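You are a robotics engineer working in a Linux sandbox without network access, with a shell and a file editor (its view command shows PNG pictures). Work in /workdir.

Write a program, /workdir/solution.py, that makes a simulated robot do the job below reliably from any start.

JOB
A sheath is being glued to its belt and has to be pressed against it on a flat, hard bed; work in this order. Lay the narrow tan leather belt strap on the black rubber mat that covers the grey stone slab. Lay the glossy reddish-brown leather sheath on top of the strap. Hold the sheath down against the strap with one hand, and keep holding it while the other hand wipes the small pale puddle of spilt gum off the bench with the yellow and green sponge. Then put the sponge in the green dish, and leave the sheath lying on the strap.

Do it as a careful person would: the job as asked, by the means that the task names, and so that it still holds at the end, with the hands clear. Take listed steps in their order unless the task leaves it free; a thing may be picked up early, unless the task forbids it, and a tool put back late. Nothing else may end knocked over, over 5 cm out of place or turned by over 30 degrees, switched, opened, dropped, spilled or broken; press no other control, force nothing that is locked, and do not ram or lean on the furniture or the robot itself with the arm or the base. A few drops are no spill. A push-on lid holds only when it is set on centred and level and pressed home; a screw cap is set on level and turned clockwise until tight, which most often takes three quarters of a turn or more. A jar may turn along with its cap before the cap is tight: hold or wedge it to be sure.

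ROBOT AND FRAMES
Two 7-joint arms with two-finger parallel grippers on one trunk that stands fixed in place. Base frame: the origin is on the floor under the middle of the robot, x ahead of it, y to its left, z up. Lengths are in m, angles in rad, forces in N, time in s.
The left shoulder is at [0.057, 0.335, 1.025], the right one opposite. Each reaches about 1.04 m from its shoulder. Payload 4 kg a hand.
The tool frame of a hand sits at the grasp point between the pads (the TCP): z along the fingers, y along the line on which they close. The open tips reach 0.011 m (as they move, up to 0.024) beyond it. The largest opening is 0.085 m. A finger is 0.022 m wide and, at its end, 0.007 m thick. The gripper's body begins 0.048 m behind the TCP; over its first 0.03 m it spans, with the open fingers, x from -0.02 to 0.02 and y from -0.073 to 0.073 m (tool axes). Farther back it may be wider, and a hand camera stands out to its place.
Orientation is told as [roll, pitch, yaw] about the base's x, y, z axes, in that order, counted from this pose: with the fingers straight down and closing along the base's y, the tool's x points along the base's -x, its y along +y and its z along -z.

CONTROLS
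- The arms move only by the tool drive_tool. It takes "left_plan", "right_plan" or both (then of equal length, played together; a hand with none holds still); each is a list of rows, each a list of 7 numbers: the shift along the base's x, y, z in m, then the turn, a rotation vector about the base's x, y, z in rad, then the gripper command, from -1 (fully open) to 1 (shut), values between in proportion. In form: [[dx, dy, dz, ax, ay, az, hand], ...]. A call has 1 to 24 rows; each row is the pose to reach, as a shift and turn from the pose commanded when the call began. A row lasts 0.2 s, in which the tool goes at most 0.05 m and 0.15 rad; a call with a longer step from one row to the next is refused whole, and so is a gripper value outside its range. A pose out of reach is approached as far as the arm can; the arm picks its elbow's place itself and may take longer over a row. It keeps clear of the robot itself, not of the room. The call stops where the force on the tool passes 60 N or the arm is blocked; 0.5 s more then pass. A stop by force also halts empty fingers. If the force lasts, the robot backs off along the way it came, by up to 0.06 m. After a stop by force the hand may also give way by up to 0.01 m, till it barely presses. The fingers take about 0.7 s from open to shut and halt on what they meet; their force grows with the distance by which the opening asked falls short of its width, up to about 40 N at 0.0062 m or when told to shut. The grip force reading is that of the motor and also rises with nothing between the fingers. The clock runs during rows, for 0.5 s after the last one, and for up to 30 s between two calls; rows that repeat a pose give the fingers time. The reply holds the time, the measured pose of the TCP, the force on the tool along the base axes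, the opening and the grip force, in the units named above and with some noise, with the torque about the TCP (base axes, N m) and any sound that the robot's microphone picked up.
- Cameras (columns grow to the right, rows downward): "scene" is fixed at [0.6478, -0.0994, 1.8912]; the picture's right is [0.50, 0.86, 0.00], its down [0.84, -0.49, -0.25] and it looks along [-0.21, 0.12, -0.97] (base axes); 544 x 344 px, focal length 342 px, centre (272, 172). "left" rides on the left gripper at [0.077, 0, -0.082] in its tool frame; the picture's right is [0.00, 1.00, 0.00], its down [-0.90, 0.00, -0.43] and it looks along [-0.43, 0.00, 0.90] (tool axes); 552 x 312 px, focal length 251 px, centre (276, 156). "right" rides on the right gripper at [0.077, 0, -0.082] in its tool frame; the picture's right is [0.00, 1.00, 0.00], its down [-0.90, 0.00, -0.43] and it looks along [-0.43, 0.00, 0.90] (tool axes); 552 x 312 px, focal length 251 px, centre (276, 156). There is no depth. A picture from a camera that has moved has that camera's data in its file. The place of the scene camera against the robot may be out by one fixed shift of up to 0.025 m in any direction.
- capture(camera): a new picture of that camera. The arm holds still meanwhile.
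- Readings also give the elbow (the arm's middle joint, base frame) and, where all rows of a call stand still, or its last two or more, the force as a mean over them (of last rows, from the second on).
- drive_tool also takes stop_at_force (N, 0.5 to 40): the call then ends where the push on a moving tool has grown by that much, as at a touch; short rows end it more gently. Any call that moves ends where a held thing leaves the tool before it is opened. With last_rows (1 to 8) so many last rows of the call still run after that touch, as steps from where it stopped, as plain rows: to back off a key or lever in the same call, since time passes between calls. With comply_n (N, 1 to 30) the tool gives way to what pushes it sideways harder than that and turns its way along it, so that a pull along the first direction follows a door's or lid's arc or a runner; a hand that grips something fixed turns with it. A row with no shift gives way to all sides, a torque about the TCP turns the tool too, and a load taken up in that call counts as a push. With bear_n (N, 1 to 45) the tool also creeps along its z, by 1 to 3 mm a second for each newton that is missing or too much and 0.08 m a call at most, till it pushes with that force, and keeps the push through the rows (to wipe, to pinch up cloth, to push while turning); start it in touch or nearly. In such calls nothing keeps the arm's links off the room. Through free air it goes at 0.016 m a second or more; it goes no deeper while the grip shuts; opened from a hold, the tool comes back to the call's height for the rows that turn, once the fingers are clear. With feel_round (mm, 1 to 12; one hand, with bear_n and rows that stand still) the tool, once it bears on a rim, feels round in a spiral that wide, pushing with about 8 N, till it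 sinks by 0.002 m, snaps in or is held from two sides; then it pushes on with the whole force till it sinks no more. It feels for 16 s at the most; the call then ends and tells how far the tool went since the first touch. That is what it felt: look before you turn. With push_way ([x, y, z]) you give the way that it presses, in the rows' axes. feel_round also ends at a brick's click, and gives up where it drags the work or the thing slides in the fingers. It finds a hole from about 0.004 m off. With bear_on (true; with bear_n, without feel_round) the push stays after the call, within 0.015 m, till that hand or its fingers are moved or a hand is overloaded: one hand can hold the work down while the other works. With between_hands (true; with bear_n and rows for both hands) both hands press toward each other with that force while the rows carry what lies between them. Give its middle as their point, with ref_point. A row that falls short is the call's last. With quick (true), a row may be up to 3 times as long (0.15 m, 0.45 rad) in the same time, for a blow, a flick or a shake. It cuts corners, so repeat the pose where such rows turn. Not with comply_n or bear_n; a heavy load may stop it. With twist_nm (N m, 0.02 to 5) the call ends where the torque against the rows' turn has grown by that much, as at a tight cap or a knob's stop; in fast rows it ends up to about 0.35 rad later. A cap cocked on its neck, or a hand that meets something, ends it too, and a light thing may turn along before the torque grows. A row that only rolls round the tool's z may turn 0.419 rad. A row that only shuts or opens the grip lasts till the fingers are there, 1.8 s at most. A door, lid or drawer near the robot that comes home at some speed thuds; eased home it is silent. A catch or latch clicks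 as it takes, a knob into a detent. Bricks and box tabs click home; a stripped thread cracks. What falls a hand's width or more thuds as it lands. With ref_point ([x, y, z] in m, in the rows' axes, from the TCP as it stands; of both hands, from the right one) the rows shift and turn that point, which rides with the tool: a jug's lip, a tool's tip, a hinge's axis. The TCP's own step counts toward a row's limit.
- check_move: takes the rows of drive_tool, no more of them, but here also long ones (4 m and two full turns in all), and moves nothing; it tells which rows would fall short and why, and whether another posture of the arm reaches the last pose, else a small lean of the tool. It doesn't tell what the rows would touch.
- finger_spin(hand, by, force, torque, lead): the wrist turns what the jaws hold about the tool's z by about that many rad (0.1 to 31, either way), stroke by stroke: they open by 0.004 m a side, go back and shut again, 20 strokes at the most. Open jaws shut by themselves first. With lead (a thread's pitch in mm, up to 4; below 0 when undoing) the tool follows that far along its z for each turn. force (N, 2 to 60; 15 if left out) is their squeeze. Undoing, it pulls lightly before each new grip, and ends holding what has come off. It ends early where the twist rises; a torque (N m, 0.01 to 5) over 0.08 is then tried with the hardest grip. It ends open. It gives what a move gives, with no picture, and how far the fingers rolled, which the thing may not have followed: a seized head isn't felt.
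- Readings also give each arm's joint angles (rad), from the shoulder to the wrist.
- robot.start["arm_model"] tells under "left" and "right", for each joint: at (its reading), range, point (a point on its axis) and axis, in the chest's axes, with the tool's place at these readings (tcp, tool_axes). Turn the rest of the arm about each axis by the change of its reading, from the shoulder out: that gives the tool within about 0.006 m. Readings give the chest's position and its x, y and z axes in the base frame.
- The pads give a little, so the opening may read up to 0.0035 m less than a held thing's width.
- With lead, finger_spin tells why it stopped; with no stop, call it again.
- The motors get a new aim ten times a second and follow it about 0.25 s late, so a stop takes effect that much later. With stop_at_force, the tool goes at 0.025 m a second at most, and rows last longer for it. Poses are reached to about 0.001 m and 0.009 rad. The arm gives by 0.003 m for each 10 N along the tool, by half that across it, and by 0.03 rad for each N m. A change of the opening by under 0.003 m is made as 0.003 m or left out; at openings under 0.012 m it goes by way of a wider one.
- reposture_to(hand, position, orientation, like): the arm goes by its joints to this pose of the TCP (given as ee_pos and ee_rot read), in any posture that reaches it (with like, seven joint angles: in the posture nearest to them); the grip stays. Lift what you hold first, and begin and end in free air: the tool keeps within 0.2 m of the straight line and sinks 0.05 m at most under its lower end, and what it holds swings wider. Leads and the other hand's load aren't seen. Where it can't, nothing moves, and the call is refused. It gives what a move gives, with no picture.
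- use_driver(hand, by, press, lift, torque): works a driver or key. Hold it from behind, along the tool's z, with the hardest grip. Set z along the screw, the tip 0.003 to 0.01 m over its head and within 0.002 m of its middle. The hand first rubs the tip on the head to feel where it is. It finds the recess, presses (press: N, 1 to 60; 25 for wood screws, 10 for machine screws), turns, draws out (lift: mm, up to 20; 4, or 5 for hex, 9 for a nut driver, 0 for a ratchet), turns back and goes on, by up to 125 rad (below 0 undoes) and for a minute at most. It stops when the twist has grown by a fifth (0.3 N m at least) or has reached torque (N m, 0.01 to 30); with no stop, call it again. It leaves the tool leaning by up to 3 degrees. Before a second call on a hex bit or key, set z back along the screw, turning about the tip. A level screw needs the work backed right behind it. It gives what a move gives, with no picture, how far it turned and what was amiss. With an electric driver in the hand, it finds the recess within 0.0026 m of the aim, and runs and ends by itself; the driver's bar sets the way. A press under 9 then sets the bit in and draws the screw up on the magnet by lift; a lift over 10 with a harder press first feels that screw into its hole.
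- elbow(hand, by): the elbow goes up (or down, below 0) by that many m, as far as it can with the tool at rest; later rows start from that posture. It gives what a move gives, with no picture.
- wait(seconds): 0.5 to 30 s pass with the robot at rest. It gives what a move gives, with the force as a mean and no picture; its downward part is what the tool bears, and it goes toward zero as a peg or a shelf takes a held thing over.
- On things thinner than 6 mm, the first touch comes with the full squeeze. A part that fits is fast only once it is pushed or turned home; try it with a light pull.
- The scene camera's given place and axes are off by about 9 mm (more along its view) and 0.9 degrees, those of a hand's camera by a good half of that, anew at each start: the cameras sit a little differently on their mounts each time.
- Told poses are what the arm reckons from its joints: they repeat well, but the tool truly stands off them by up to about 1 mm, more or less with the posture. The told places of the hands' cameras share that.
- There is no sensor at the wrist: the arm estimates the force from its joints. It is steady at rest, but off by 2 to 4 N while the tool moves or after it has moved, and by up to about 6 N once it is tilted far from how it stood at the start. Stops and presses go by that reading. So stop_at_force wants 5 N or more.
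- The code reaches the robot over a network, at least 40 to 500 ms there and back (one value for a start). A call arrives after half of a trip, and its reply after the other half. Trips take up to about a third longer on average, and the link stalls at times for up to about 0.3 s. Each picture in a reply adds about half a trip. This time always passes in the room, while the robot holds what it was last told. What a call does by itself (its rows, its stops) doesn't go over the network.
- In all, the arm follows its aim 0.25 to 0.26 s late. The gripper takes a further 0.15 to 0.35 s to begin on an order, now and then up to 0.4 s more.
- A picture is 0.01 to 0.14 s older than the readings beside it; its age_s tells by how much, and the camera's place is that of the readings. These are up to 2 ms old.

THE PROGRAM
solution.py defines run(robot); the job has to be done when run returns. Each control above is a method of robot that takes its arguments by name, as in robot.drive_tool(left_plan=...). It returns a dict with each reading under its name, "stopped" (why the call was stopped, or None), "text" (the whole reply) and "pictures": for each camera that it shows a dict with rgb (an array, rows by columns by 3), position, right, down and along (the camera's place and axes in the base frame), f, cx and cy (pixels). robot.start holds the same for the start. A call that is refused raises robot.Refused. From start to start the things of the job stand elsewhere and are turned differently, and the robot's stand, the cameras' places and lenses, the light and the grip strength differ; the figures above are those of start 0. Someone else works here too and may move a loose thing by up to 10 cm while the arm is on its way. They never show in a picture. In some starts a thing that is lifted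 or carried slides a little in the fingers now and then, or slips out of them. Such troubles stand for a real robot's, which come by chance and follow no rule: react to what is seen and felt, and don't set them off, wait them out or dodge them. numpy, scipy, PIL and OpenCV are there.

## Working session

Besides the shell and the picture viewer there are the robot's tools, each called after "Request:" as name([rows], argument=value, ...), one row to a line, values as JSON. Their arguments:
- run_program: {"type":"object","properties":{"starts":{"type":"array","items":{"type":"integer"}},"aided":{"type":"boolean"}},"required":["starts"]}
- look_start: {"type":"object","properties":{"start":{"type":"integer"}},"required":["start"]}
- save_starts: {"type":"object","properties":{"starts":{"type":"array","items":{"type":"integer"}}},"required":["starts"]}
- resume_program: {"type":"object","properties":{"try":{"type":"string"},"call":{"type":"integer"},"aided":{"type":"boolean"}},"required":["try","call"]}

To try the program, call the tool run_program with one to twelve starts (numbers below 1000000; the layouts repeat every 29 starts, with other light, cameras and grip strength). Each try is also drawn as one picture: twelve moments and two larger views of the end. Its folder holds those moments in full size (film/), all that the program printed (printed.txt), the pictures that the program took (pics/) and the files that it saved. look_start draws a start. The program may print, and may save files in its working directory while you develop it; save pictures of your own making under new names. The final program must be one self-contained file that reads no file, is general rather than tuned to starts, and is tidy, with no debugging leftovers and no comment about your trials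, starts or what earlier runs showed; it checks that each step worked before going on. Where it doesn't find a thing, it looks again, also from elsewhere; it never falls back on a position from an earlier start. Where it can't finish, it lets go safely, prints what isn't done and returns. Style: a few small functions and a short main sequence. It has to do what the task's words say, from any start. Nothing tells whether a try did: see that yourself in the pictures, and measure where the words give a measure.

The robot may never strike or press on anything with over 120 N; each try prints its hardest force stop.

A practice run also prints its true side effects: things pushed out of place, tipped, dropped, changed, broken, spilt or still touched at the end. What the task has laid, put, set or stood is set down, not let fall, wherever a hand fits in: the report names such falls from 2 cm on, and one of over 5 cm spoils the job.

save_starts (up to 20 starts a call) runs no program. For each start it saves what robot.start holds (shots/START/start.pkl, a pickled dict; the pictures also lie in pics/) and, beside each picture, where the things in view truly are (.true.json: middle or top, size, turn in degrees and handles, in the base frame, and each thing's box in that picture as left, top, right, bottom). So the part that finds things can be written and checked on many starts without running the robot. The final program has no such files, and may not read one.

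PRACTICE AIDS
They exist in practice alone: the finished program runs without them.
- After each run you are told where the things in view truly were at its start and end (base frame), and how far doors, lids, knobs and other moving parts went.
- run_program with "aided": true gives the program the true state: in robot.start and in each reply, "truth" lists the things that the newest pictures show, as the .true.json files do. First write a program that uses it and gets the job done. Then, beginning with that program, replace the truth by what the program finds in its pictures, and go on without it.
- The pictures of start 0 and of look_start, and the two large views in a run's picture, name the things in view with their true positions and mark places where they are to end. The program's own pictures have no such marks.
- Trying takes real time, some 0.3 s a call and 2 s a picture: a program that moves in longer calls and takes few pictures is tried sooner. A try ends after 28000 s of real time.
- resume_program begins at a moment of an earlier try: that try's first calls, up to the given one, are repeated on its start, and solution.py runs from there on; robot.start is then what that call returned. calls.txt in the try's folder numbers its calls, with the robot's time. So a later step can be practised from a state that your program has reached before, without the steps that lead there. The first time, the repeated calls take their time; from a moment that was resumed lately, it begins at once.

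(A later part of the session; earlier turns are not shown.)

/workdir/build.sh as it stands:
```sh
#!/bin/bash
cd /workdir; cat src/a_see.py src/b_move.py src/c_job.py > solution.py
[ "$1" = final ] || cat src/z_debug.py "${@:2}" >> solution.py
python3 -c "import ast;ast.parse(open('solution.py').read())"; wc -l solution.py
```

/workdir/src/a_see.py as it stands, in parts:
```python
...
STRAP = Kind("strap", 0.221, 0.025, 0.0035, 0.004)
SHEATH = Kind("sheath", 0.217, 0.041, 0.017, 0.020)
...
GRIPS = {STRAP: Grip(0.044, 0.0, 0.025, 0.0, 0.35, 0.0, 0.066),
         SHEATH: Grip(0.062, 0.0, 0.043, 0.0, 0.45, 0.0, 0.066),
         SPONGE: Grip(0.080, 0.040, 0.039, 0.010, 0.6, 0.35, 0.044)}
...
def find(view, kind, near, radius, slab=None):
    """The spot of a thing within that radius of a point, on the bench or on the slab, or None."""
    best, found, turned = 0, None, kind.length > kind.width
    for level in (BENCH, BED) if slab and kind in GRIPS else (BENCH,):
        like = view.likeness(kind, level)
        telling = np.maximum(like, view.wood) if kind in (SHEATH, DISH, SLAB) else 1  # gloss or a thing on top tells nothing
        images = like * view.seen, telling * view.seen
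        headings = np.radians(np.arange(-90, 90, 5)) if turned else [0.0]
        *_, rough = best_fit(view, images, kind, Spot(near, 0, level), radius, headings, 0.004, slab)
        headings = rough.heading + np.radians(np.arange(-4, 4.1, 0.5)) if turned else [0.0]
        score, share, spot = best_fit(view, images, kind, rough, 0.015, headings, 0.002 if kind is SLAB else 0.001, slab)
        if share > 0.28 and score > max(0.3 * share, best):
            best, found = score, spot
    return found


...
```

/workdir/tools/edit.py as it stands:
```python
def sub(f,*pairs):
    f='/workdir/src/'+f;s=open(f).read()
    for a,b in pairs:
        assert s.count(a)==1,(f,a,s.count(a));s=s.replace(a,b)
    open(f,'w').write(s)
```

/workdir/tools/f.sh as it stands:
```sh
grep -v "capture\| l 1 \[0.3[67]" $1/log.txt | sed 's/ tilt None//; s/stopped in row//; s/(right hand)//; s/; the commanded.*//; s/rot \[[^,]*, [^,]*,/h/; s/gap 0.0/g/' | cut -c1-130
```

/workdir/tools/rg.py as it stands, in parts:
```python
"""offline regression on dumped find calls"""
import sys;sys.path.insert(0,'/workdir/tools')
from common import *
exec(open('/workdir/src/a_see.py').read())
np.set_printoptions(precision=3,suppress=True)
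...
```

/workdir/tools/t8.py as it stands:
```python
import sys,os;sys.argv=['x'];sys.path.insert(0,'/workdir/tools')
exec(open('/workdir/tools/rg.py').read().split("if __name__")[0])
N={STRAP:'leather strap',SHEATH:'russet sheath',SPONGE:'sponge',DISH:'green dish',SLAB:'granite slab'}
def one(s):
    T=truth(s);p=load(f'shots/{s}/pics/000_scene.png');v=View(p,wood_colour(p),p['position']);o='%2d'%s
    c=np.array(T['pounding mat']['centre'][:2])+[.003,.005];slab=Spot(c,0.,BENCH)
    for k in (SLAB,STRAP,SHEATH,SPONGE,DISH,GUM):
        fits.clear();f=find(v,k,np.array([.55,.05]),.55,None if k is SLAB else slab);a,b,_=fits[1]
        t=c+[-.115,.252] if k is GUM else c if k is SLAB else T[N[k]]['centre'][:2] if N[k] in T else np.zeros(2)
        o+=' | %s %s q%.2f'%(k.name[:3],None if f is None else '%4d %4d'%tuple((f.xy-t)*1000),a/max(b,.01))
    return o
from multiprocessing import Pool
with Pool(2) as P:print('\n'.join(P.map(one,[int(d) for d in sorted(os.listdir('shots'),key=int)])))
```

```bash
cd /workdir; awk '{print}' /tmp/after.txt | python3 -c "
import sys,re
rows=[]
for l in sys.stdin:
    m=re.match(r'(\S+)\s+(\S+)\s+q(\S+)/(\S+) (.*)',l)
    q=float(m[3]);
    if 'NONE' in m[5]: continue
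    rows.append((q,l.rstrip()))
for q,l in sorted(rows)[:45]:print(l)
"; bash tools/f.sh runs/016_start8 | sed -n '/^17[0-9] /,/^200 /p'
```

```text
016_start8/find_188_sponge.pkl             hand  q0.31/0.31    3.8 -664.8  20.3
016_start12/find_024_strap.pkl             hand  q0.37/1.00    1.0   -3.0  -1.0
016_start12/find_166_sponge.pkl            hand  q0.39/0.97    1.2   -7.4  16.2
016_start8/find_197_sponge.pkl             hand  q0.40/0.98    2.8   -6.6  15.3
017_start22/find_059_strap.pkl             hand  q0.44/1.00    5.0   -1.9  -0.5
015_start2/find_161_sponge.pkl             hand  q0.47/1.00    5.1   -0.3   0.1
016_start11/find_181_sponge.pkl            hand  q0.48/1.00    4.7   -0.2   1.2
016_start8/find_160_gum.pkl                hand  q0.48/1.00 found
017_start18/find_125_gum.pkl               hand  q0.48/1.00 found
014_start19/find_079_sponge.pkl            hand  q0.49/0.99    6.3   -1.7   2.6
015_start15/find_239_sponge.pkl            hand  q0.49/1.00    6.0   -0.9   0.1
016_start7/find_149_sponge.pkl             hand  q0.50/1.00    6.3    0.3  -1.4
015_start24/find_174_sponge.pkl            hand  q0.52/1.00    6.0   -1.2   0.9
017_start18/find_123_gum.pkl               scene q0.52/1.00 found
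017_start22/find_162_gum.pkl               hand  q0.53/1.00 found
016_start12/find_163_sponge.pkl            hand  q0.55/1.00   -2.8    1.2   2.7
016_start8/find_190_sponge.pkl             scene q0.55/1.00  -16.4   24.3  -9.2
015_start2/find_129_gum.pkl                scene q0.56/1.00 found
015_start2/find_131_gum.pkl                hand  q0.56/1.00 found
015_start4/find_146_gum.pkl                scene q0.57/1.00 found
017_start22/find_160_gum.pkl               scene q0.57/1.00 found
020_start25/find_030_strap.pkl             hand  q0.57/0.84   -0.0   -0.1   0.0
015_start4/find_148_gum.pkl                hand  q0.58/1.00 found
016_start8/find_158_gum.pkl                scene q0.59/1.00 found
015_start24/find_032_strap.pkl             hand  q0.61/0.79   12.0   -0.9  -0.5
015_start4/find_059_strap.pkl              hand  q0.61/0.74   16.1   -0.3   1.5
020_start25/find_143_gum.pkl               hand  q0.61/1.00 found
020_start26/find_212_sponge.pkl            hand  q0.61/1.00    5.8    0.6   0.1
017_start8/find_107_gum.pkl                hand  q0.62/1.00 found
016_start11/find_097_sheath.pkl            hand  q0.63/0.81   47.7   -1.9   2.5
017_start22/find_063_strap.pkl             hand  q0.63/0.94    2.0   -1.0  -0.5
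017_start8/find_105_gum.pkl                scene q0.63/1.00 found
014_start16/find_003_slab.pkl              scene q0.64/0.86    7.0  -42.0   0.0
016_start6/find_023_strap.pkl              hand  q0.64/0.92   -5.9    1.1  -1.0
020_start26/find_201_sponge.pkl            hand  q0.64/1.00    6.0   -0.5  -0.4
015_start1/find_164_sponge.pkl             hand  q0.65/0.94    5.5   -0.0  -0.2
015_start15/find_210_gum.pkl               hand  q0.65/1.00 found
016_start10/find_119_gum.pkl               scene q0.65/1.00 found
016_start10/find_153_sponge.pkl            hand  q0.65/1.00    3.0   -0.1   0.5
017_start22/find_133_sheath.pkl            scene q0.65/0.95   -4.9  -11.3  -1.5
015_start15/find_208_gum.pkl               scene q0.66/1.00 found
016_start11/find_077_sheath.pkl            hand  q0.66/0.46  -30.4    1.3  -2.5
016_start12/find_007_strap.pkl             scene q0.66/1.00   -9.0    9.0   0.0
016_start12/find_124_gum.pkl               scene q0.66/1.00 found
017_start23/find_095_strap.pkl             hand  q0.66/0.57    1.0    0.0  -0.5
170 t286 l 3 [0.6814, -0.0809, 0.9839] h 2.57] F [-2.1, -2.4, -0.7] g416 5.2 hold15 
172 t290 l 6 [0.5067, -0.0812, 0.9873] h -3.14] F [-2.2, 0.4, -1.7] g416 5.0 hold15 
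173 t293 l 14 [0.5062, -0.0812, 0.9492] h -3.14] F [-0.5, -0.2, 2.3] g421 6.0 hold15  13 (left hand): touch
174 t295 l 5 [0.5066, -0.0818, 0.9471] h -3.14] F [-2.0, 0.6, 5.0] g423 6.7 hold14  4 (left hand): touch
175 t300 l 22 [0.5212, -0.0756, 0.9452] h -3.14] F [1.7, 1.0, 4.0] g423 6.7 hold15 
176 t305 l 22 [0.5318, -0.0721, 0.9447] h -3.14] F [0.1, 0.3, 7.1] g423 7.1 hold14 
177 t306 l 2 [0.51, -0.0796, 0.9452] h -3.14] F [2.9, 0.4, 5.7] g423 7.5 hold15 
178 t307 l 3 [0.5066, -0.0808, 0.9855] h 3.14] F [-1.9, -0.8, -0.6] g416 5.7 hold15 
179 t309 l 4 [0.5058, 0.0287, 0.9882] h 3.14] F [-0.8, 0.4, -0.1] g416 5.1 hold15 
181 t311 l 8 [0.4808, 0.254, 0.9878] h 3.14] F [-1.8, 0.8, 0.1] g416 5.5 hold15 
   FIND dish hand [0.481 0.35 ] 0 0.910 q0.99/0.49 ERR 1.0 -3.0 0.0 true [0.48, 0.353, 0.922] tilt 0
183 t312 l 2 [0.4805, 0.3013, 0.988] h -3.14] F [-0.9, 0.2, 0.6] g416 5.3 hold14 
   DROP sponge [ 0.48   0.301  0.988  0.001  0.272 -0.007]
184 t314 l 5 [0.4815, 0.3497, 0.9886] h -3.14] F [-2.4, 0.4, -0.1] g697 0.1 hold15 
185 t316 l 2 [0.4813, 0.3498, 0.9888] h -3.14] F [-2.3, 0.3, -0.3] g851 0.0 hold15 
186 t317 l 3 [0.4818, 0.3493, 1.0338] h -3.14] F [-2.1, 0.6, -0.3] g851 0.0 hold14 
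187 t320 l 11 [0.639, -0.053, 1.0982] h 2.57] F [-3.2, 1.1, -1.9] g851 0.1 hold15 
   FIND sponge hand None q0.30/0.46 q0.31/0.31  true [0.481, 0.343, 0.938]
189 t325 l 16 [0.3711, 0.4802, 1.1611] h -3.14] F [-1.5, -0.6, 1.6] g851 0.1 hold15 
   FIND sponge scene [0.469 0.37 ] -10 0.910 q0.55/1.00 q0.55/1.00 col 0.57 ERR -16.4 24.3 -9.2 true [0.481, 0.343, 0.938]
191 t329 l 5 [0.4196, 0.3788, 1.1005] h 2.97] F [-2.2, 0.5, 0.8] g851 0.1 hold15 
   FIND sponge hand [0.482 0.347] -2 0.910 q0.79/1.00 q0.69/1.00 col 0.72 ERR 1.3 3.9 -0.2 true [0.481, 0.343, 0.938]
193 t332 l 5 [0.4814, 0.3481, 0.9912] h 3.11] F [-1.5, -0.2, 2.0] g805 0.1 hold15 
   FIND sponge hand [0.476 0.343] -2 0.910 q0.71/1.00 q0.21/1.00 col 0.65 ERR -4.6 -0.3 -1.2 true [0.481, 0.343, 0.938]
195 t334 l 1 [0.4824, 0.3424, 0.9899] h 3.09] F [-1.4, 0.0, 0.0] g805 0.1 hold14 
196 t337 l 12 [0.4826, 0.3426, 0.9419] h 3.09] F [-2.1, 0.7, 1.4] g805 0.0 hold14 
   FIND sponge hand [0.485 0.337] 14 0.910 q0.40/0.98 q0.06/0.45 col 0.54 ERR 2.8 -6.6 15.3 true [0.481, 0.343, 0.938]
198 t340 l 2 [0.482, 0.3433, 0.9427] h 3.1] F [-1.5, -0.6, 2.7] g428 7.3 hold14 
199 t342 l 3 [0.4825, 0.343, 0.9845] h 3.1] F [-1.8, -1.0, -0.1] g428 6.8 hold14 
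200 t343 l 4 [0.481, 0.2524, 0.9853] h 3.14] F [-0.7, -1.2, -0.5] g428 6.8 hold14 
```

```bash
cd /workdir; cat > /tmp/e.py <<'EOF'
import sys; sys.path.insert(0,'/workdir/tools')
from edit import sub
sub('a_see.py',('if slab and kind in GRIPS else','if kind in (STRAP, SHEATH) else'))
EOF
python3 /tmp/e.py; grep -n "find(" src/*.py tools/t8.py; python3 tools/rg.py $(grep sponge /tmp/after.txt | grep "NONE\|664" | awk '{print "runs/"$1}'); python3 tools/rg.py draw runs/016_start8/find_188_sponge.pkl runs/016_start12/find_024_strap.pkl runs/017_start22/find_059_strap.pkl runs/016_start10/find_144_sponge.pkl
```

```text
src/a_see.py:202:def find(view, kind, near, radius, slab=None):
src/c_job.py:12:    spot = find(View(picture, wood_colour(picture), picture["position"]), kind, np.array([0.55, 0.05]), 0.55, spots.get(SLAB))
src/c_job.py:34:            spot = find(look_down(hand, guess, 0.28 if kind is SLAB else 0.19), kind, guess.xy, 0.25, spots.get(SLAB))
src/c_job.py:49:        spot = find(hand.look(), kind, expected.xy, 0.13, spots[SLAB])
src/c_job.py:108:    last_seen = find(hand.look(), kind, spot.xy, 0.11, spots[SLAB])
src/c_job.py:293:    sponge = find(left.view, SPONGE, dish.xy, 0.1)
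src/z_debug.py:25:def find(view,kind,near,radius,slab=None):
src/z_debug.py:26:    _fits.clear();f=_find(view,kind,near,radius,slab);o=''
tools/t8.py:8:        fits.clear();f=find(v,k,np.array([.55,.05]),.55,None if k is SLAB else slab);a,b,_=fits[1]
016_start10/find_144_sponge.pkl            hand  q0.94/0.04 NONE
016_start11/find_172_sponge.pkl            hand  q0.00/-0.00 NONE
016_start12/find_153_sponge.pkl            hand  q0.00/-0.00 NONE
016_start12/find_155_sponge.pkl            scene q0.00/-0.00 NONE
016_start12/find_157_sponge.pkl            hand  q0.00/-0.00 NONE
016_start12/find_159_sponge.pkl            hand  q0.00/-0.00 NONE
016_start6/find_194_sponge.pkl             hand  q-0.03/0.00 NONE
016_start8/find_188_sponge.pkl             hand  q0.00/-0.00 NONE
017_start18/find_151_sponge.pkl            hand  q0.71/0.24 NONE
017_start8/find_132_sponge.pkl             hand  q0.00/-0.00 NONE
```

View /workdir/view/a.png

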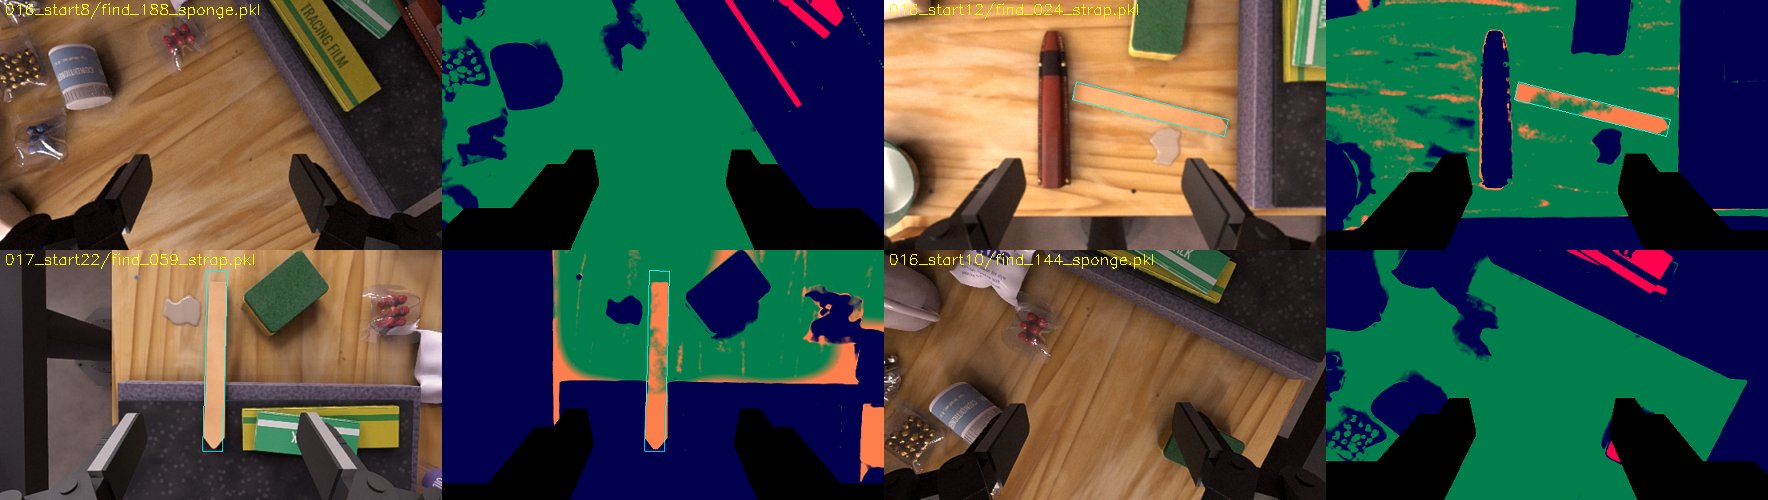

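```bash
cd /workdir; ./build.sh dev
```

```text
781 solution.py
```

Request:
run_program(starts=[101,102,103,104,105,106,107,108,109,110,111,112])

```text
start 101: the program ran to its end; ended at 189 s after 104 calls; force stops 0; side effects: none; picture: runs/021_start101/film.png
truly, at the start (base frame, m): leather strap middle [0.609, 0.06, 0.912], turned -180.0 degrees; pounding mat middle [0.672, -0.285, 0.948], turned -179.0 degrees; russet sheath middle [0.61, 0.13, 0.919], turned 180.0 degrees; sponge middle [0.739, -0.014, 0.926]; green dish middle [0.558, 0.392, 0.922], turned 82.0 degrees; pack of chalk middle [0.715, -0.189, 0.963], turned 175.0 degrees; granite slab middle [0.675, -0.28, 0.927], turned -180.0 degrees; pack of tracing film middle [0.735, -0.182, 0.955], turned -178.0 degrees; glue bottle middle [0.76, 0.384, 0.929], turned -171.0 degrees
truly, at the end (base frame, m): pounding mat middle [0.672, -0.285, 0.948], turned -179.0 degrees; russet sheath middle [0.668, -0.299, 0.964], turned -180.0 degrees; sponge middle [0.559, 0.391, 0.936]; green dish middle [0.558, 0.392, 0.922], turned 82.0 degrees; granite slab middle [0.675, -0.28, 0.927], turned -180.0 degrees; pack of chalk middle [0.715, -0.189, 0.963], turned 175.0 degrees; pack of tracing film middle [0.735, -0.182, 0.955], turned -178.0 degrees
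truly, parts that move: lace box lid turns from 0 (shut) to 140 (open) degrees: -0 at the start, -0 to -0 on the way, -0 at the end
trying again: the sheath has slipped from the fingers

start 102: the program ran to its end; ended at 330 s after 163 calls; force stops 0; side effects: none; picture: runs/021_start102/film.png
truly, at the start (base frame, m): leather strap middle [0.559, 0.06, 0.912], turned 180.0 degrees; pounding mat middle [0.622, -0.285, 0.948], turned -179.0 degrees; russet sheath middle [0.507, 0.199, 0.919], turned 151.0 degrees; sponge middle [0.704, 0.033, 0.926]; green dish middle [0.495, 0.384, 0.922], turned 47.0 degrees; pack of chalk middle [0.665, -0.189, 0.963], turned 175.0 degrees; pack of tracing film middle [0.685, -0.182, 0.955], turned -178.0 degrees; granite slab middle [0.625, -0.28, 0.927], turned 180.0 degrees; bag of red beads middle [0.794, -0.032, 0.926]; glue bottle middle [0.711, 0.384, 0.929], turned -171.0 degrees; orange cap middle [0.852, -0.26, 1.047], turned -165.0 degrees; bag of blue beads middle [0.78, 0.209, 0.93]
truly, at the end (base frame, m): pounding mat middle [0.622, -0.285, 0.948], turned -179.0 degrees; russet sheath middle [0.618, -0.307, 0.964], turned -180.0 degrees; sponge middle [0.496, 0.381, 0.936]; green dish middle [0.495, 0.384, 0.922], turned 47.0 degrees; granite slab middle [0.625, -0.28, 0.927], turned 180.0 degrees; pack of chalk middle [0.666, -0.189, 0.963], turned 175.0 degrees; pack of tracing film middle [0.686, -0.182, 0.955], turned -178.0 degrees; yellow note middle [0.676, 0.601, 0.911], its own corners [[0.698, 0.656, 0.91], [0.617, 0.613, 0.911], [0.653, 0.546, 0.91], [0.734, 0.589, 0.91]], 100% lying open; glue bottle middle [0.711, 0.384, 0.929], turned -171.0 degrees
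trying again: the strap has slipped from the fingers
trying again: the sheath has slipped from the fingers
trying again: the sheath does not lie on the strap

start 103: the program ran to its end; ended at 215 s after 107 calls; force stops 0; side effects: none; picture: runs/021_start103/film.png
truly, at the start (base frame, m): leather strap middle [0.559, 0.11, 0.912], turned -180.0 degrees; pounding mat middle [0.622, -0.235, 0.948], turned -179.0 degrees; russet sheath middle [0.606, 0.257, 0.919], turned -79.0 degrees; sponge middle [0.646, -0.002, 0.926]; green dish middle [0.495, 0.481, 0.922], turned 33.0 degrees; pack of chalk middle [0.665, -0.139, 0.963], turned 175.0 degrees; granite slab middle [0.625, -0.23, 0.927], turned -180.0 degrees; pack of tracing film middle [0.685, -0.132, 0.955], turned -178.0 degrees; press ram middle [0.59, -0.535, 1.123], slid to 0.0 (shut 0.0, open 0.023); bag of red beads middle [0.794, 0.018, 0.926]; glue bottle middle [0.71, 0.434, 0.929], turned -171.0 degrees
truly, at the end (base frame, m): leather strap middle [0.612, -0.253, 0.953], turned -180.0 degrees; pounding mat middle [0.623, -0.235, 0.948], turned -179.0 degrees; russet sheath middle [0.609, -0.253, 0.964], turned 0.0 degrees; sponge middle [0.494, 0.48, 0.936]; green dish middle [0.495, 0.481, 0.922], turned 33.0 degrees; granite slab middle [0.625, -0.23, 0.927], turned -180.0 degrees; press ram middle [0.59, -0.535, 1.123], slid to 0.0 (shut 0.0, open 0.023); yellow note middle [0.246, 0.73, 0.92], its own corners [[0.295, 0.76, 0.91], [0.195, 0.757, 0.91], [0.196, 0.699, 0.91], [0.296, 0.702, 0.91]], 87% lying open; pack of chalk middle [0.666, -0.139, 0.963], turned 175.0 degrees; pack of tracing film middle [0.686, -0.132, 0.955], turned -178.0 degrees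; leg cord middle [0.346, 0.804, 0.912]; glue bottle middle [0.71, 0.434, 0.929], turned -171.0 degrees; yellow note middle [0.675, 0.651, 0.911], its own corners [[0.698, 0.706, 0.91], [0.617, 0.663, 0.911], [0.652, 0.596, 0.91], [0.734, 0.639, 0.91]], 100% lying open; long sheath middle [0.169, 0.785, 0.921], turned -169.0 degrees
truly, parts that move: press ram slides from 0 (shut) to 23 (open) mm: 0 at the start, 0 to 0 on the way, 0 at the end; press lever turns from 0 (shut) to 26 (open) degrees: -0 at the start, -0 to -0 on the way, -0 at the end

start 104: the program ran to its end; ended at 305 s after 174 calls; force stops 0; side effects: none; picture: runs/021_start104/film.png
truly, at the start (base frame, m): leather strap middle [0.609, 0.11, 0.912], turned 180.0 degrees; pounding mat middle [0.672, -0.235, 0.948], turned -179.0 degrees; russet sheath middle [0.56, 0.168, 0.919], turned -175.0 degrees; sponge middle [0.694, 0.013, 0.926]; green dish middle [0.534, 0.487, 0.922], turned 141.0 degrees; pack of chalk middle [0.715, -0.139, 0.963], turned 175.0 degrees; granite slab middle [0.675, -0.23, 0.927], turned 180.0 degrees; pack of tracing film middle [0.735, -0.132, 0.955], turned -178.0 degrees
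truly, at the end (base frame, m): pounding mat middle [0.672, -0.235, 0.948], turned -179.0 degrees; russet sheath middle [0.659, -0.246, 0.964], turned 180.0 degrees; sponge middle [0.537, 0.485, 0.936]; green dish middle [0.534, 0.487, 0.922], turned 141.0 degrees; yellow note middle [0.296, 0.73, 0.92], its own corners [[0.345, 0.76, 0.91], [0.245, 0.757, 0.91], [0.247, 0.699, 0.91], [0.347, 0.702, 0.91]], 87% lying open; granite slab middle [0.675, -0.23, 0.927], turned 180.0 degrees; press ram middle [0.64, -0.535, 1.123], slid to 0.0 (shut 0.0, open 0.023); leg cord middle [0.397, 0.804, 0.912]; pack of chalk middle [0.715, -0.139, 0.963], turned 175.0 degrees; long sheath middle [0.22, 0.785, 0.921], turned -169.0 degrees; pack of tracing film middle [0.735, -0.132, 0.955], turned -178.0 degrees
truly, parts that move: press ram slides from 0 (shut) to 23 (open) mm: 0 at the start, 0 to 0 on the way, 0 at the end; press lever turns from 0 (shut) to 26 (open) degrees: -0 at the start, -0 to -0 on the way, -0 at the end; lace box lid turns from 0 (shut) to 140 (open) degrees: -0 at the start, -0 to -0 on the way, -0 at the end
trying again: the strap has slipped from the fingers
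trying again: the fingers have missed the strap
trying again: the strap has slipped from the fingers
trying again: the strap has slipped from the fingers
trying again: the strap has slipped from the fingers
trying again: the sheath has slipped from the fingers

start 105: the program ran to its end; ended at 278 s after 141 calls; force stops 0; side effects: leather strap was let fall 2 cm into its place; picture: runs/021_start105/film.png
truly, at the start (base frame, m): leather strap middle [0.559, 0.11, 0.912], turned 180.0 degrees; pounding mat middle [0.622, -0.235, 0.948], turned -179.0 degrees; russet sheath middle [0.56, 0.18, 0.919], turned 180.0 degrees; sponge middle [0.68, 0.008, 0.926]; green dish middle [0.559, 0.415, 0.922], turned 97.0 degrees; pack of chalk middle [0.665, -0.139, 0.963], turned 175.0 degrees; granite slab middle [0.625, -0.23, 0.927], turned 180.0 degrees; pack of tracing film middle [0.685, -0.132, 0.955], turned -178.0 degrees
truly, at the end (base frame, m): pounding mat middle [0.622, -0.235, 0.948], turned -179.0 degrees; russet sheath middle [0.614, -0.251, 0.964], turned -179.0 degrees; sponge middle [0.561, 0.412, 0.936]; green dish middle [0.559, 0.415, 0.922], turned 97.0 degrees; granite slab middle [0.625, -0.23, 0.927], turned 180.0 degrees; pack of chalk middle [0.665, -0.139, 0.963], turned 175.0 degrees; pack of tracing film middle [0.685, -0.132, 0.955], turned -178.0 degrees; glue bottle middle [0.711, 0.434, 0.929], turned -171.0 degrees; yellow note middle [0.676, 0.651, 0.911], its own corners [[0.698, 0.706, 0.91], [0.617, 0.663, 0.911], [0.653, 0.596, 0.91], [0.734, 0.639, 0.91]], 100% lying open
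truly, parts that move: press ram slides from 0 (shut) to 23 (open) mm: 0 at the start, 0 to 0 on the way, 0 at the end
trying again: the strap has slipped from the fingers
trying again: the sheath has been moved
trying again: the sheath has slipped from the fingers

start 106: the program ran to its end; ended at 225 s after 113 calls; force stops 0; side effects: none; picture: runs/021_start106/film.png
truly, at the start (base frame, m): leather strap middle [0.559, 0.11, 0.912], turned 180.0 degrees; pounding mat middle [0.622, -0.235, 0.948], turned -179.0 degrees; russet sheath middle [0.582, 0.268, 0.919], turned -11.0 degrees; sponge middle [0.632, 0.008, 0.926]; green dish middle [0.559, 0.418, 0.922], turned 108.0 degrees; pack of chalk middle [0.665, -0.139, 0.963], turned 175.0 degrees; pack of tracing film middle [0.685, -0.132, 0.955], turned -178.0 degrees; granite slab middle [0.625, -0.23, 0.927], turned 180.0 degrees; bag of red beads middle [0.794, 0.018, 0.926]; orange cap middle [0.852, -0.21, 1.047], turned -165.0 degrees; spare oil bottle middle [0.852, -0.21, 0.983], turned -165.0 degrees
truly, at the end (base frame, m): leather strap middle [0.612, -0.244, 0.953], turned -179.0 degrees; pounding mat middle [0.623, -0.235, 0.948], turned -179.0 degrees; russet sheath middle [0.609, -0.243, 0.964], turned 0.0 degrees; sponge middle [0.558, 0.415, 0.936]; green dish middle [0.559, 0.418, 0.922], turned 108.0 degrees; granite slab middle [0.625, -0.23, 0.927], turned 180.0 degrees; pack of chalk middle [0.666, -0.139, 0.963], turned 175.0 degrees; pack of tracing film middle [0.686, -0.132, 0.955], turned -178.0 degrees; glue bottle middle [0.711, 0.434, 0.929], turned -171.0 degrees; yellow note middle [0.676, 0.651, 0.911], its own corners [[0.698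, 0.706, 0.91], [0.617, 0.663, 0.911], [0.653, 0.596, 0.91], [0.734, 0.639, 0.91]], 100% lying open
truly, parts that move: press ram slides from 0 (shut) to 23 (open) mm: 0 at the start, 0 to 0 on the way, 0 at the end

start 107: the program ran to its end; ended at 257 s after 142 calls; force stops 0; side effects: none; picture: runs/021_start107/film.png
truly, at the start (base frame, m): leather strap middle [0.609, 0.11, 0.912], turned 180.0 degrees; pounding mat middle [0.672, -0.235, 0.948], turned -179.0 degrees; russet sheath middle [0.61, 0.18, 0.919], turned 180.0 degrees; sponge middle [0.755, 0.025, 0.926]; green dish middle [0.537, 0.358, 0.922], turned 135.0 degrees; pack of chalk middle [0.715, -0.139, 0.963], turned 175.0 degrees; granite slab middle [0.675, -0.23, 0.927], turned 180.0 degrees; pack of tracing film middle [0.735, -0.132, 0.955], turned -178.0 degrees
truly, at the end (base frame, m): pounding mat middle [0.673, -0.235, 0.948], turned -179.0 degrees; russet sheath middle [0.67, -0.25, 0.964], turned -180.0 degrees; sponge middle [0.539, 0.357, 0.936]; green dish middle [0.537, 0.358, 0.922], turned 135.0 degrees; granite slab middle [0.675, -0.23, 0.927], turned 180.0 degrees; press ram middle [0.64, -0.535, 1.123], slid to 0.0 (shut 0.0, open 0.023); pack of chalk middle [0.716, -0.139, 0.963], turned 175.0 degrees; pack of tracing film middle [0.736, -0.132, 0.955], turned -178.0 degrees
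truly, parts that move: press ram slides from 0 (shut) to 23 (open) mm: 0 at the start, 0 to 0 on the way, 0 at the end; lace box lid turns from 0 (shut) to 140 (open) degrees: -0 at the start, -0 to -0 on the way, -0 at the end
trying again: the strap has slipped from the fingers
trying again: the sheath has slipped from the fingers
trying again: the sheath does not lie on the strap

start 108: the program ran to its end; ended at 198 s after 91 calls; force stops 0; side effects: none; picture: runs/021_start108/film.png
truly, at the start (base frame, m): leather strap middle [0.582, 0.132, 0.912], turned -162.0 degrees; pounding mat middle [0.622, -0.285, 0.948], turned -179.0 degrees; russet sheath middle [0.51, 0.222, 0.919], turned 1.0 degrees; sponge middle [0.685, 0.004, 0.926]; green dish middle [0.547, 0.375, 0.922], turned -29.0 degrees; pack of chalk middle [0.665, -0.189, 0.963], turned 175.0 degrees; glue bottle middle [0.711, 0.384, 0.929], turned -171.0 degrees; granite slab middle [0.625, -0.28, 0.927], turned 180.0 degrees; pack of tracing film middle [0.685, -0.182, 0.955], turned -178.0 degrees; bag of blue beads middle [0.78, 0.209, 0.93]
truly, at the end (base frame, m): pounding mat middle [0.623, -0.285, 0.948], turned -179.0 degrees; russet sheath middle [0.613, -0.3, 0.964], turned 1.0 degrees; sponge middle [0.547, 0.372, 0.936]; green dish middle [0.547, 0.375, 0.922], turned -29.0 degrees; granite slab middle [0.625, -0.28, 0.927], turned 180.0 degrees; pack of chalk middle [0.666, -0.189, 0.963], turned 175.0 degrees; leg cord middle [0.347, 0.754, 0.912]; pack of tracing film middle [0.686, -0.182, 0.955], turned -178.0 degrees; press ram middle [0.59, -0.585, 1.123], slid to 0.0 (shut 0.0, open 0.023); long sheath middle [0.17, 0.735, 0.921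], turned -169.0 degrees; yellow note middle [0.676, 0.601, 0.911], its own corners [[0.698, 0.656, 0.91], [0.617, 0.613, 0.911], [0.653, 0.546, 0.91], [0.734, 0.589, 0.91]], 100% lying open; glue bottle middle [0.711, 0.384, 0.929], turned -171.0 degrees
truly, parts that move: press ram slides from 0 (shut) to 23 (open) mm: 0 at the start, 0 to 0 on the way, 0 at the end; lace box lid turns from 0 (shut) to 140 (open) degrees: -0 at the start, -0 to -0 on the way, -0 at the end

start 109: the program ran to its end; ended at 230 s after 120 calls; force stops 0; side effects: none; picture: runs/021_start109/film.png
truly, at the start (base frame, m): leather strap middle [0.609, 0.06, 0.912], turned -180.0 degrees; pounding mat middle [0.672, -0.285, 0.948], turned -179.0 degrees; russet sheath middle [0.61, 0.13, 0.919], turned 180.0 degrees; sponge middle [0.687, -0.01, 0.926]; green dish middle [0.561, 0.266, 0.922], turned 111.0 degrees; pack of chalk middle [0.715, -0.189, 0.963], turned 175.0 degrees; granite slab middle [0.675, -0.28, 0.927], turned -180.0 degrees; pack of tracing film middle [0.735, -0.182, 0.955], turned -178.0 degrees
truly, at the end (base frame, m): pounding mat middle [0.672, -0.285, 0.948], turned -179.0 degrees; russet sheath middle [0.668, -0.301, 0.964], turned -179.0 degrees; sponge middle [0.562, 0.263, 0.937]; green dish middle [0.561, 0.266, 0.922], turned 111.0 degrees; yellow note middle [0.296, 0.68, 0.92], its own corners [[0.345, 0.71, 0.91], [0.245, 0.707, 0.91], [0.246, 0.649, 0.91], [0.346, 0.652, 0.91]], 87% lying open; granite slab middle [0.675, -0.28, 0.927], turned -180.0 degrees; pack of chalk middle [0.715, -0.189, 0.963], turned 175.0 degrees; pack of tracing film middle [0.735, -0.182, 0.955], turned -178.0 degrees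; press ram middle [0.64, -0.585, 1.123], slid to 0.0 (shut 0.0, open 0.023)
truly, parts that move: press ram slides from 0 (shut) to 23 (open) mm: 0 at the start, 0 to 0 on the way, 0 at the end; lace box lid turns from 0 (shut) to 140 (open) degrees: -0 at the start, -0 to -0 on the way, -0 at the end
trying again: the strap has slipped from the fingers
trying again: the fingers have missed the strap

start 110: the program ran to its end; ended at 238 s after 131 calls; force stops 0; side effects: none; picture: runs/021_start110/film.png
truly, at the start (base frame, m): leather strap middle [0.609, 0.06, 0.912], turned 180.0 degrees; pounding mat middle [0.672, -0.285, 0.948], turned -179.0 degrees; russet sheath middle [0.61, 0.13, 0.919], turned 180.0 degrees; sponge middle [0.748, -0.027, 0.926]; green dish middle [0.578, 0.323, 0.922], turned -25.0 degrees; pack of chalk middle [0.715, -0.189, 0.963], turned 175.0 degrees; granite slab middle [0.675, -0.28, 0.927], turned 180.0 degrees; glue bottle middle [0.761, 0.384, 0.929], turned -171.0 degrees; pack of tracing film middle [0.735, -0.182, 0.955], turned -178.0 degrees
truly, at the end (base frame, m): pounding mat middle [0.672, -0.285, 0.948], turned -179.0 degrees; russet sheath middle [0.663, -0.296, 0.964], turned -179.0 degrees; sponge middle [0.579, 0.32, 0.936]; green dish middle [0.578, 0.323, 0.922], turned -25.0 degrees; yellow note middle [0.296, 0.68, 0.92], its own corners [[0.345, 0.71, 0.91], [0.245, 0.707, 0.91], [0.247, 0.649, 0.91], [0.347, 0.652, 0.91]], 87% lying open; leg cord middle [0.397, 0.754, 0.912]; granite slab middle [0.675, -0.28, 0.927], turned 180.0 degrees; long sheath middle [0.22, 0.735, 0.921], turned -169.0 degrees; pack of chalk middle [0.715, -0.189, 0.963], turned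 175.0 degrees; pack of tracing film middle [0.735, -0.182, 0.955], turned -178.0 degrees; press ram middle [0.64, -0.585, 1.123], slid to 0.0 (shut 0.0, open 0.023)
truly, parts that move: press ram slides from 0 (shut) to 23 (open) mm: 0 at the start, 0 to 0 on the way, 0 at the end; lace box lid turns from 0 (shut) to 140 (open) degrees: -0 at the start, -0 to -0 on the way, -0 at the end
trying again: the strap has slipped from the fingers
trying again: the strap has slipped from the fingers
trying again: the strap has slipped from the fingers

start 111: the program ran to its end; ended at 428 s after 226 calls; force stops 0; side effects: sponge is still touched; picture: runs/021_start111/film.png
truly, at the start (base frame, m): leather strap middle [0.609, 0.11, 0.912], turned 180.0 degrees; pounding mat middle [0.672, -0.235, 0.948], turned -179.0 degrees; russet sheath middle [0.632, 0.181, 0.919], turned 179.0 degrees; sponge middle [0.744, 0.052, 0.926]; green dish middle [0.552, 0.46, 0.922], turned 66.0 degrees; pack of chalk middle [0.715, -0.139, 0.963], turned 175.0 degrees; granite slab middle [0.675, -0.23, 0.927], turned 180.0 degrees; pack of tracing film middle [0.735, -0.132, 0.955], turned -178.0 degrees; press ram middle [0.64, -0.535, 1.123], slid to 0.0 (shut 0.0, open 0.023)
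truly, at the end (base frame, m): leather strap middle [0.665, -0.252, 0.953], turned -179.0 degrees; pounding mat middle [0.672, -0.235, 0.948], turned -179.0 degrees; russet sheath middle [0.67, -0.252, 0.964], turned 179.0 degrees; sponge middle [0.369, 0.488, 1.138]; green dish middle [0.552, 0.46, 0.922], turned 66.0 degrees; yellow note middle [0.296, 0.73, 0.92], its own corners [[0.345, 0.76, 0.91], [0.245, 0.757, 0.91], [0.247, 0.699, 0.91], [0.347, 0.702, 0.91]], 87% lying open; granite slab middle [0.675, -0.23, 0.927], turned 180.0 degrees; press ram middle [0.64, -0.535, 1.123], slid to 0.0 (shut 0.0, open 0.023); leg cord middle [0.397, 0.804, 0.912]; pack of chalk middle [0.715, -0.139, 0.963], turned 175.0 degrees; long sheath middle [0.22, 0.785, 0.921], turned -169.0 degrees; pack of tracing film middle [0.735, -0.132, 0.955], turned -178.0 degrees
truly, parts that move: press ram slides from 0 (shut) to 23 (open) mm: 0 at the start, 0 to 0 on the way, 0 at the end; press lever turns from 0 (shut) to 26 (open) degrees: -0 at the start, -0 to -0 on the way, -0 at the end; lace box lid turns from 0 (shut) to 140 (open) degrees: -0 at the start, -0 to -0 on the way, -0 at the end
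trying again: the strap has slipped from the fingers
trying again: the strap has slipped from the fingers
trying again: the strap has slipped from the fingers
trying again: the strap has slipped from the fingers
trying again: the strap has slipped from the fingers
trying again: the strap has slipped from the fingers
trying again: the sponge has slipped from the fingers
trying again: the sponge has slipped from the fingers
stopped, as the sponge is not to be found; not done: put the sponge in the dish, leave the sheath on the strap

start 112: the program ran to its end; ended at 199 s after 92 calls; force stops 0; side effects: none; picture: runs/021_start112/film.png
truly, at the start (base frame, m): leather strap middle [0.609, 0.06, 0.912], turned 180.0 degrees; pounding mat middle [0.672, -0.285, 0.948], turned -179.0 degrees; russet sheath middle [0.61, 0.13, 0.919], turned 180.0 degrees; sponge middle [0.735, -0.016, 0.926]; green dish middle [0.529, 0.429, 0.922], turned 15.0 degrees; pack of chalk middle [0.715, -0.189, 0.963], turned 175.0 degrees; granite slab middle [0.675, -0.28, 0.927], turned 180.0 degrees; pack of tracing film middle [0.735, -0.182, 0.955], turned -178.0 degrees
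truly, at the end (base frame, m): pounding mat middle [0.672, -0.285, 0.948], turned -179.0 degrees; russet sheath middle [0.665, -0.298, 0.964], turned -180.0 degrees; sponge middle [0.528, 0.426, 0.936]; green dish middle [0.529, 0.429, 0.922], turned 15.0 degrees; yellow note middle [0.296, 0.68, 0.92], its own corners [[0.345, 0.71, 0.91], [0.245, 0.707, 0.91], [0.247, 0.649, 0.91], [0.347, 0.652, 0.91]], 87% lying open; leg cord middle [0.397, 0.754, 0.912]; granite slab middle [0.675, -0.28, 0.927], turned 180.0 degrees; long sheath middle [0.22, 0.735, 0.921], turned -169.0 degrees; pack of chalk middle [0.716, -0.189, 0.963], turned 175.0 degrees; pack of tracing film middle [0.736, -0.182, 0.955], turned -178.0 degrees; press ram middle [0.64, -0.585, 1.123], slid to 0.0 (shut 0.0, open 0.023)
truly, parts that move: press ram slides from 0 (shut) to 23 (open) mm: 0 at the start, 0 to 0 on the way, 0 at the end; lace box lid turns from 0 (shut) to 140 (open) degrees: -0 at the start, -0 to -0 on the way, -0 at the end
```

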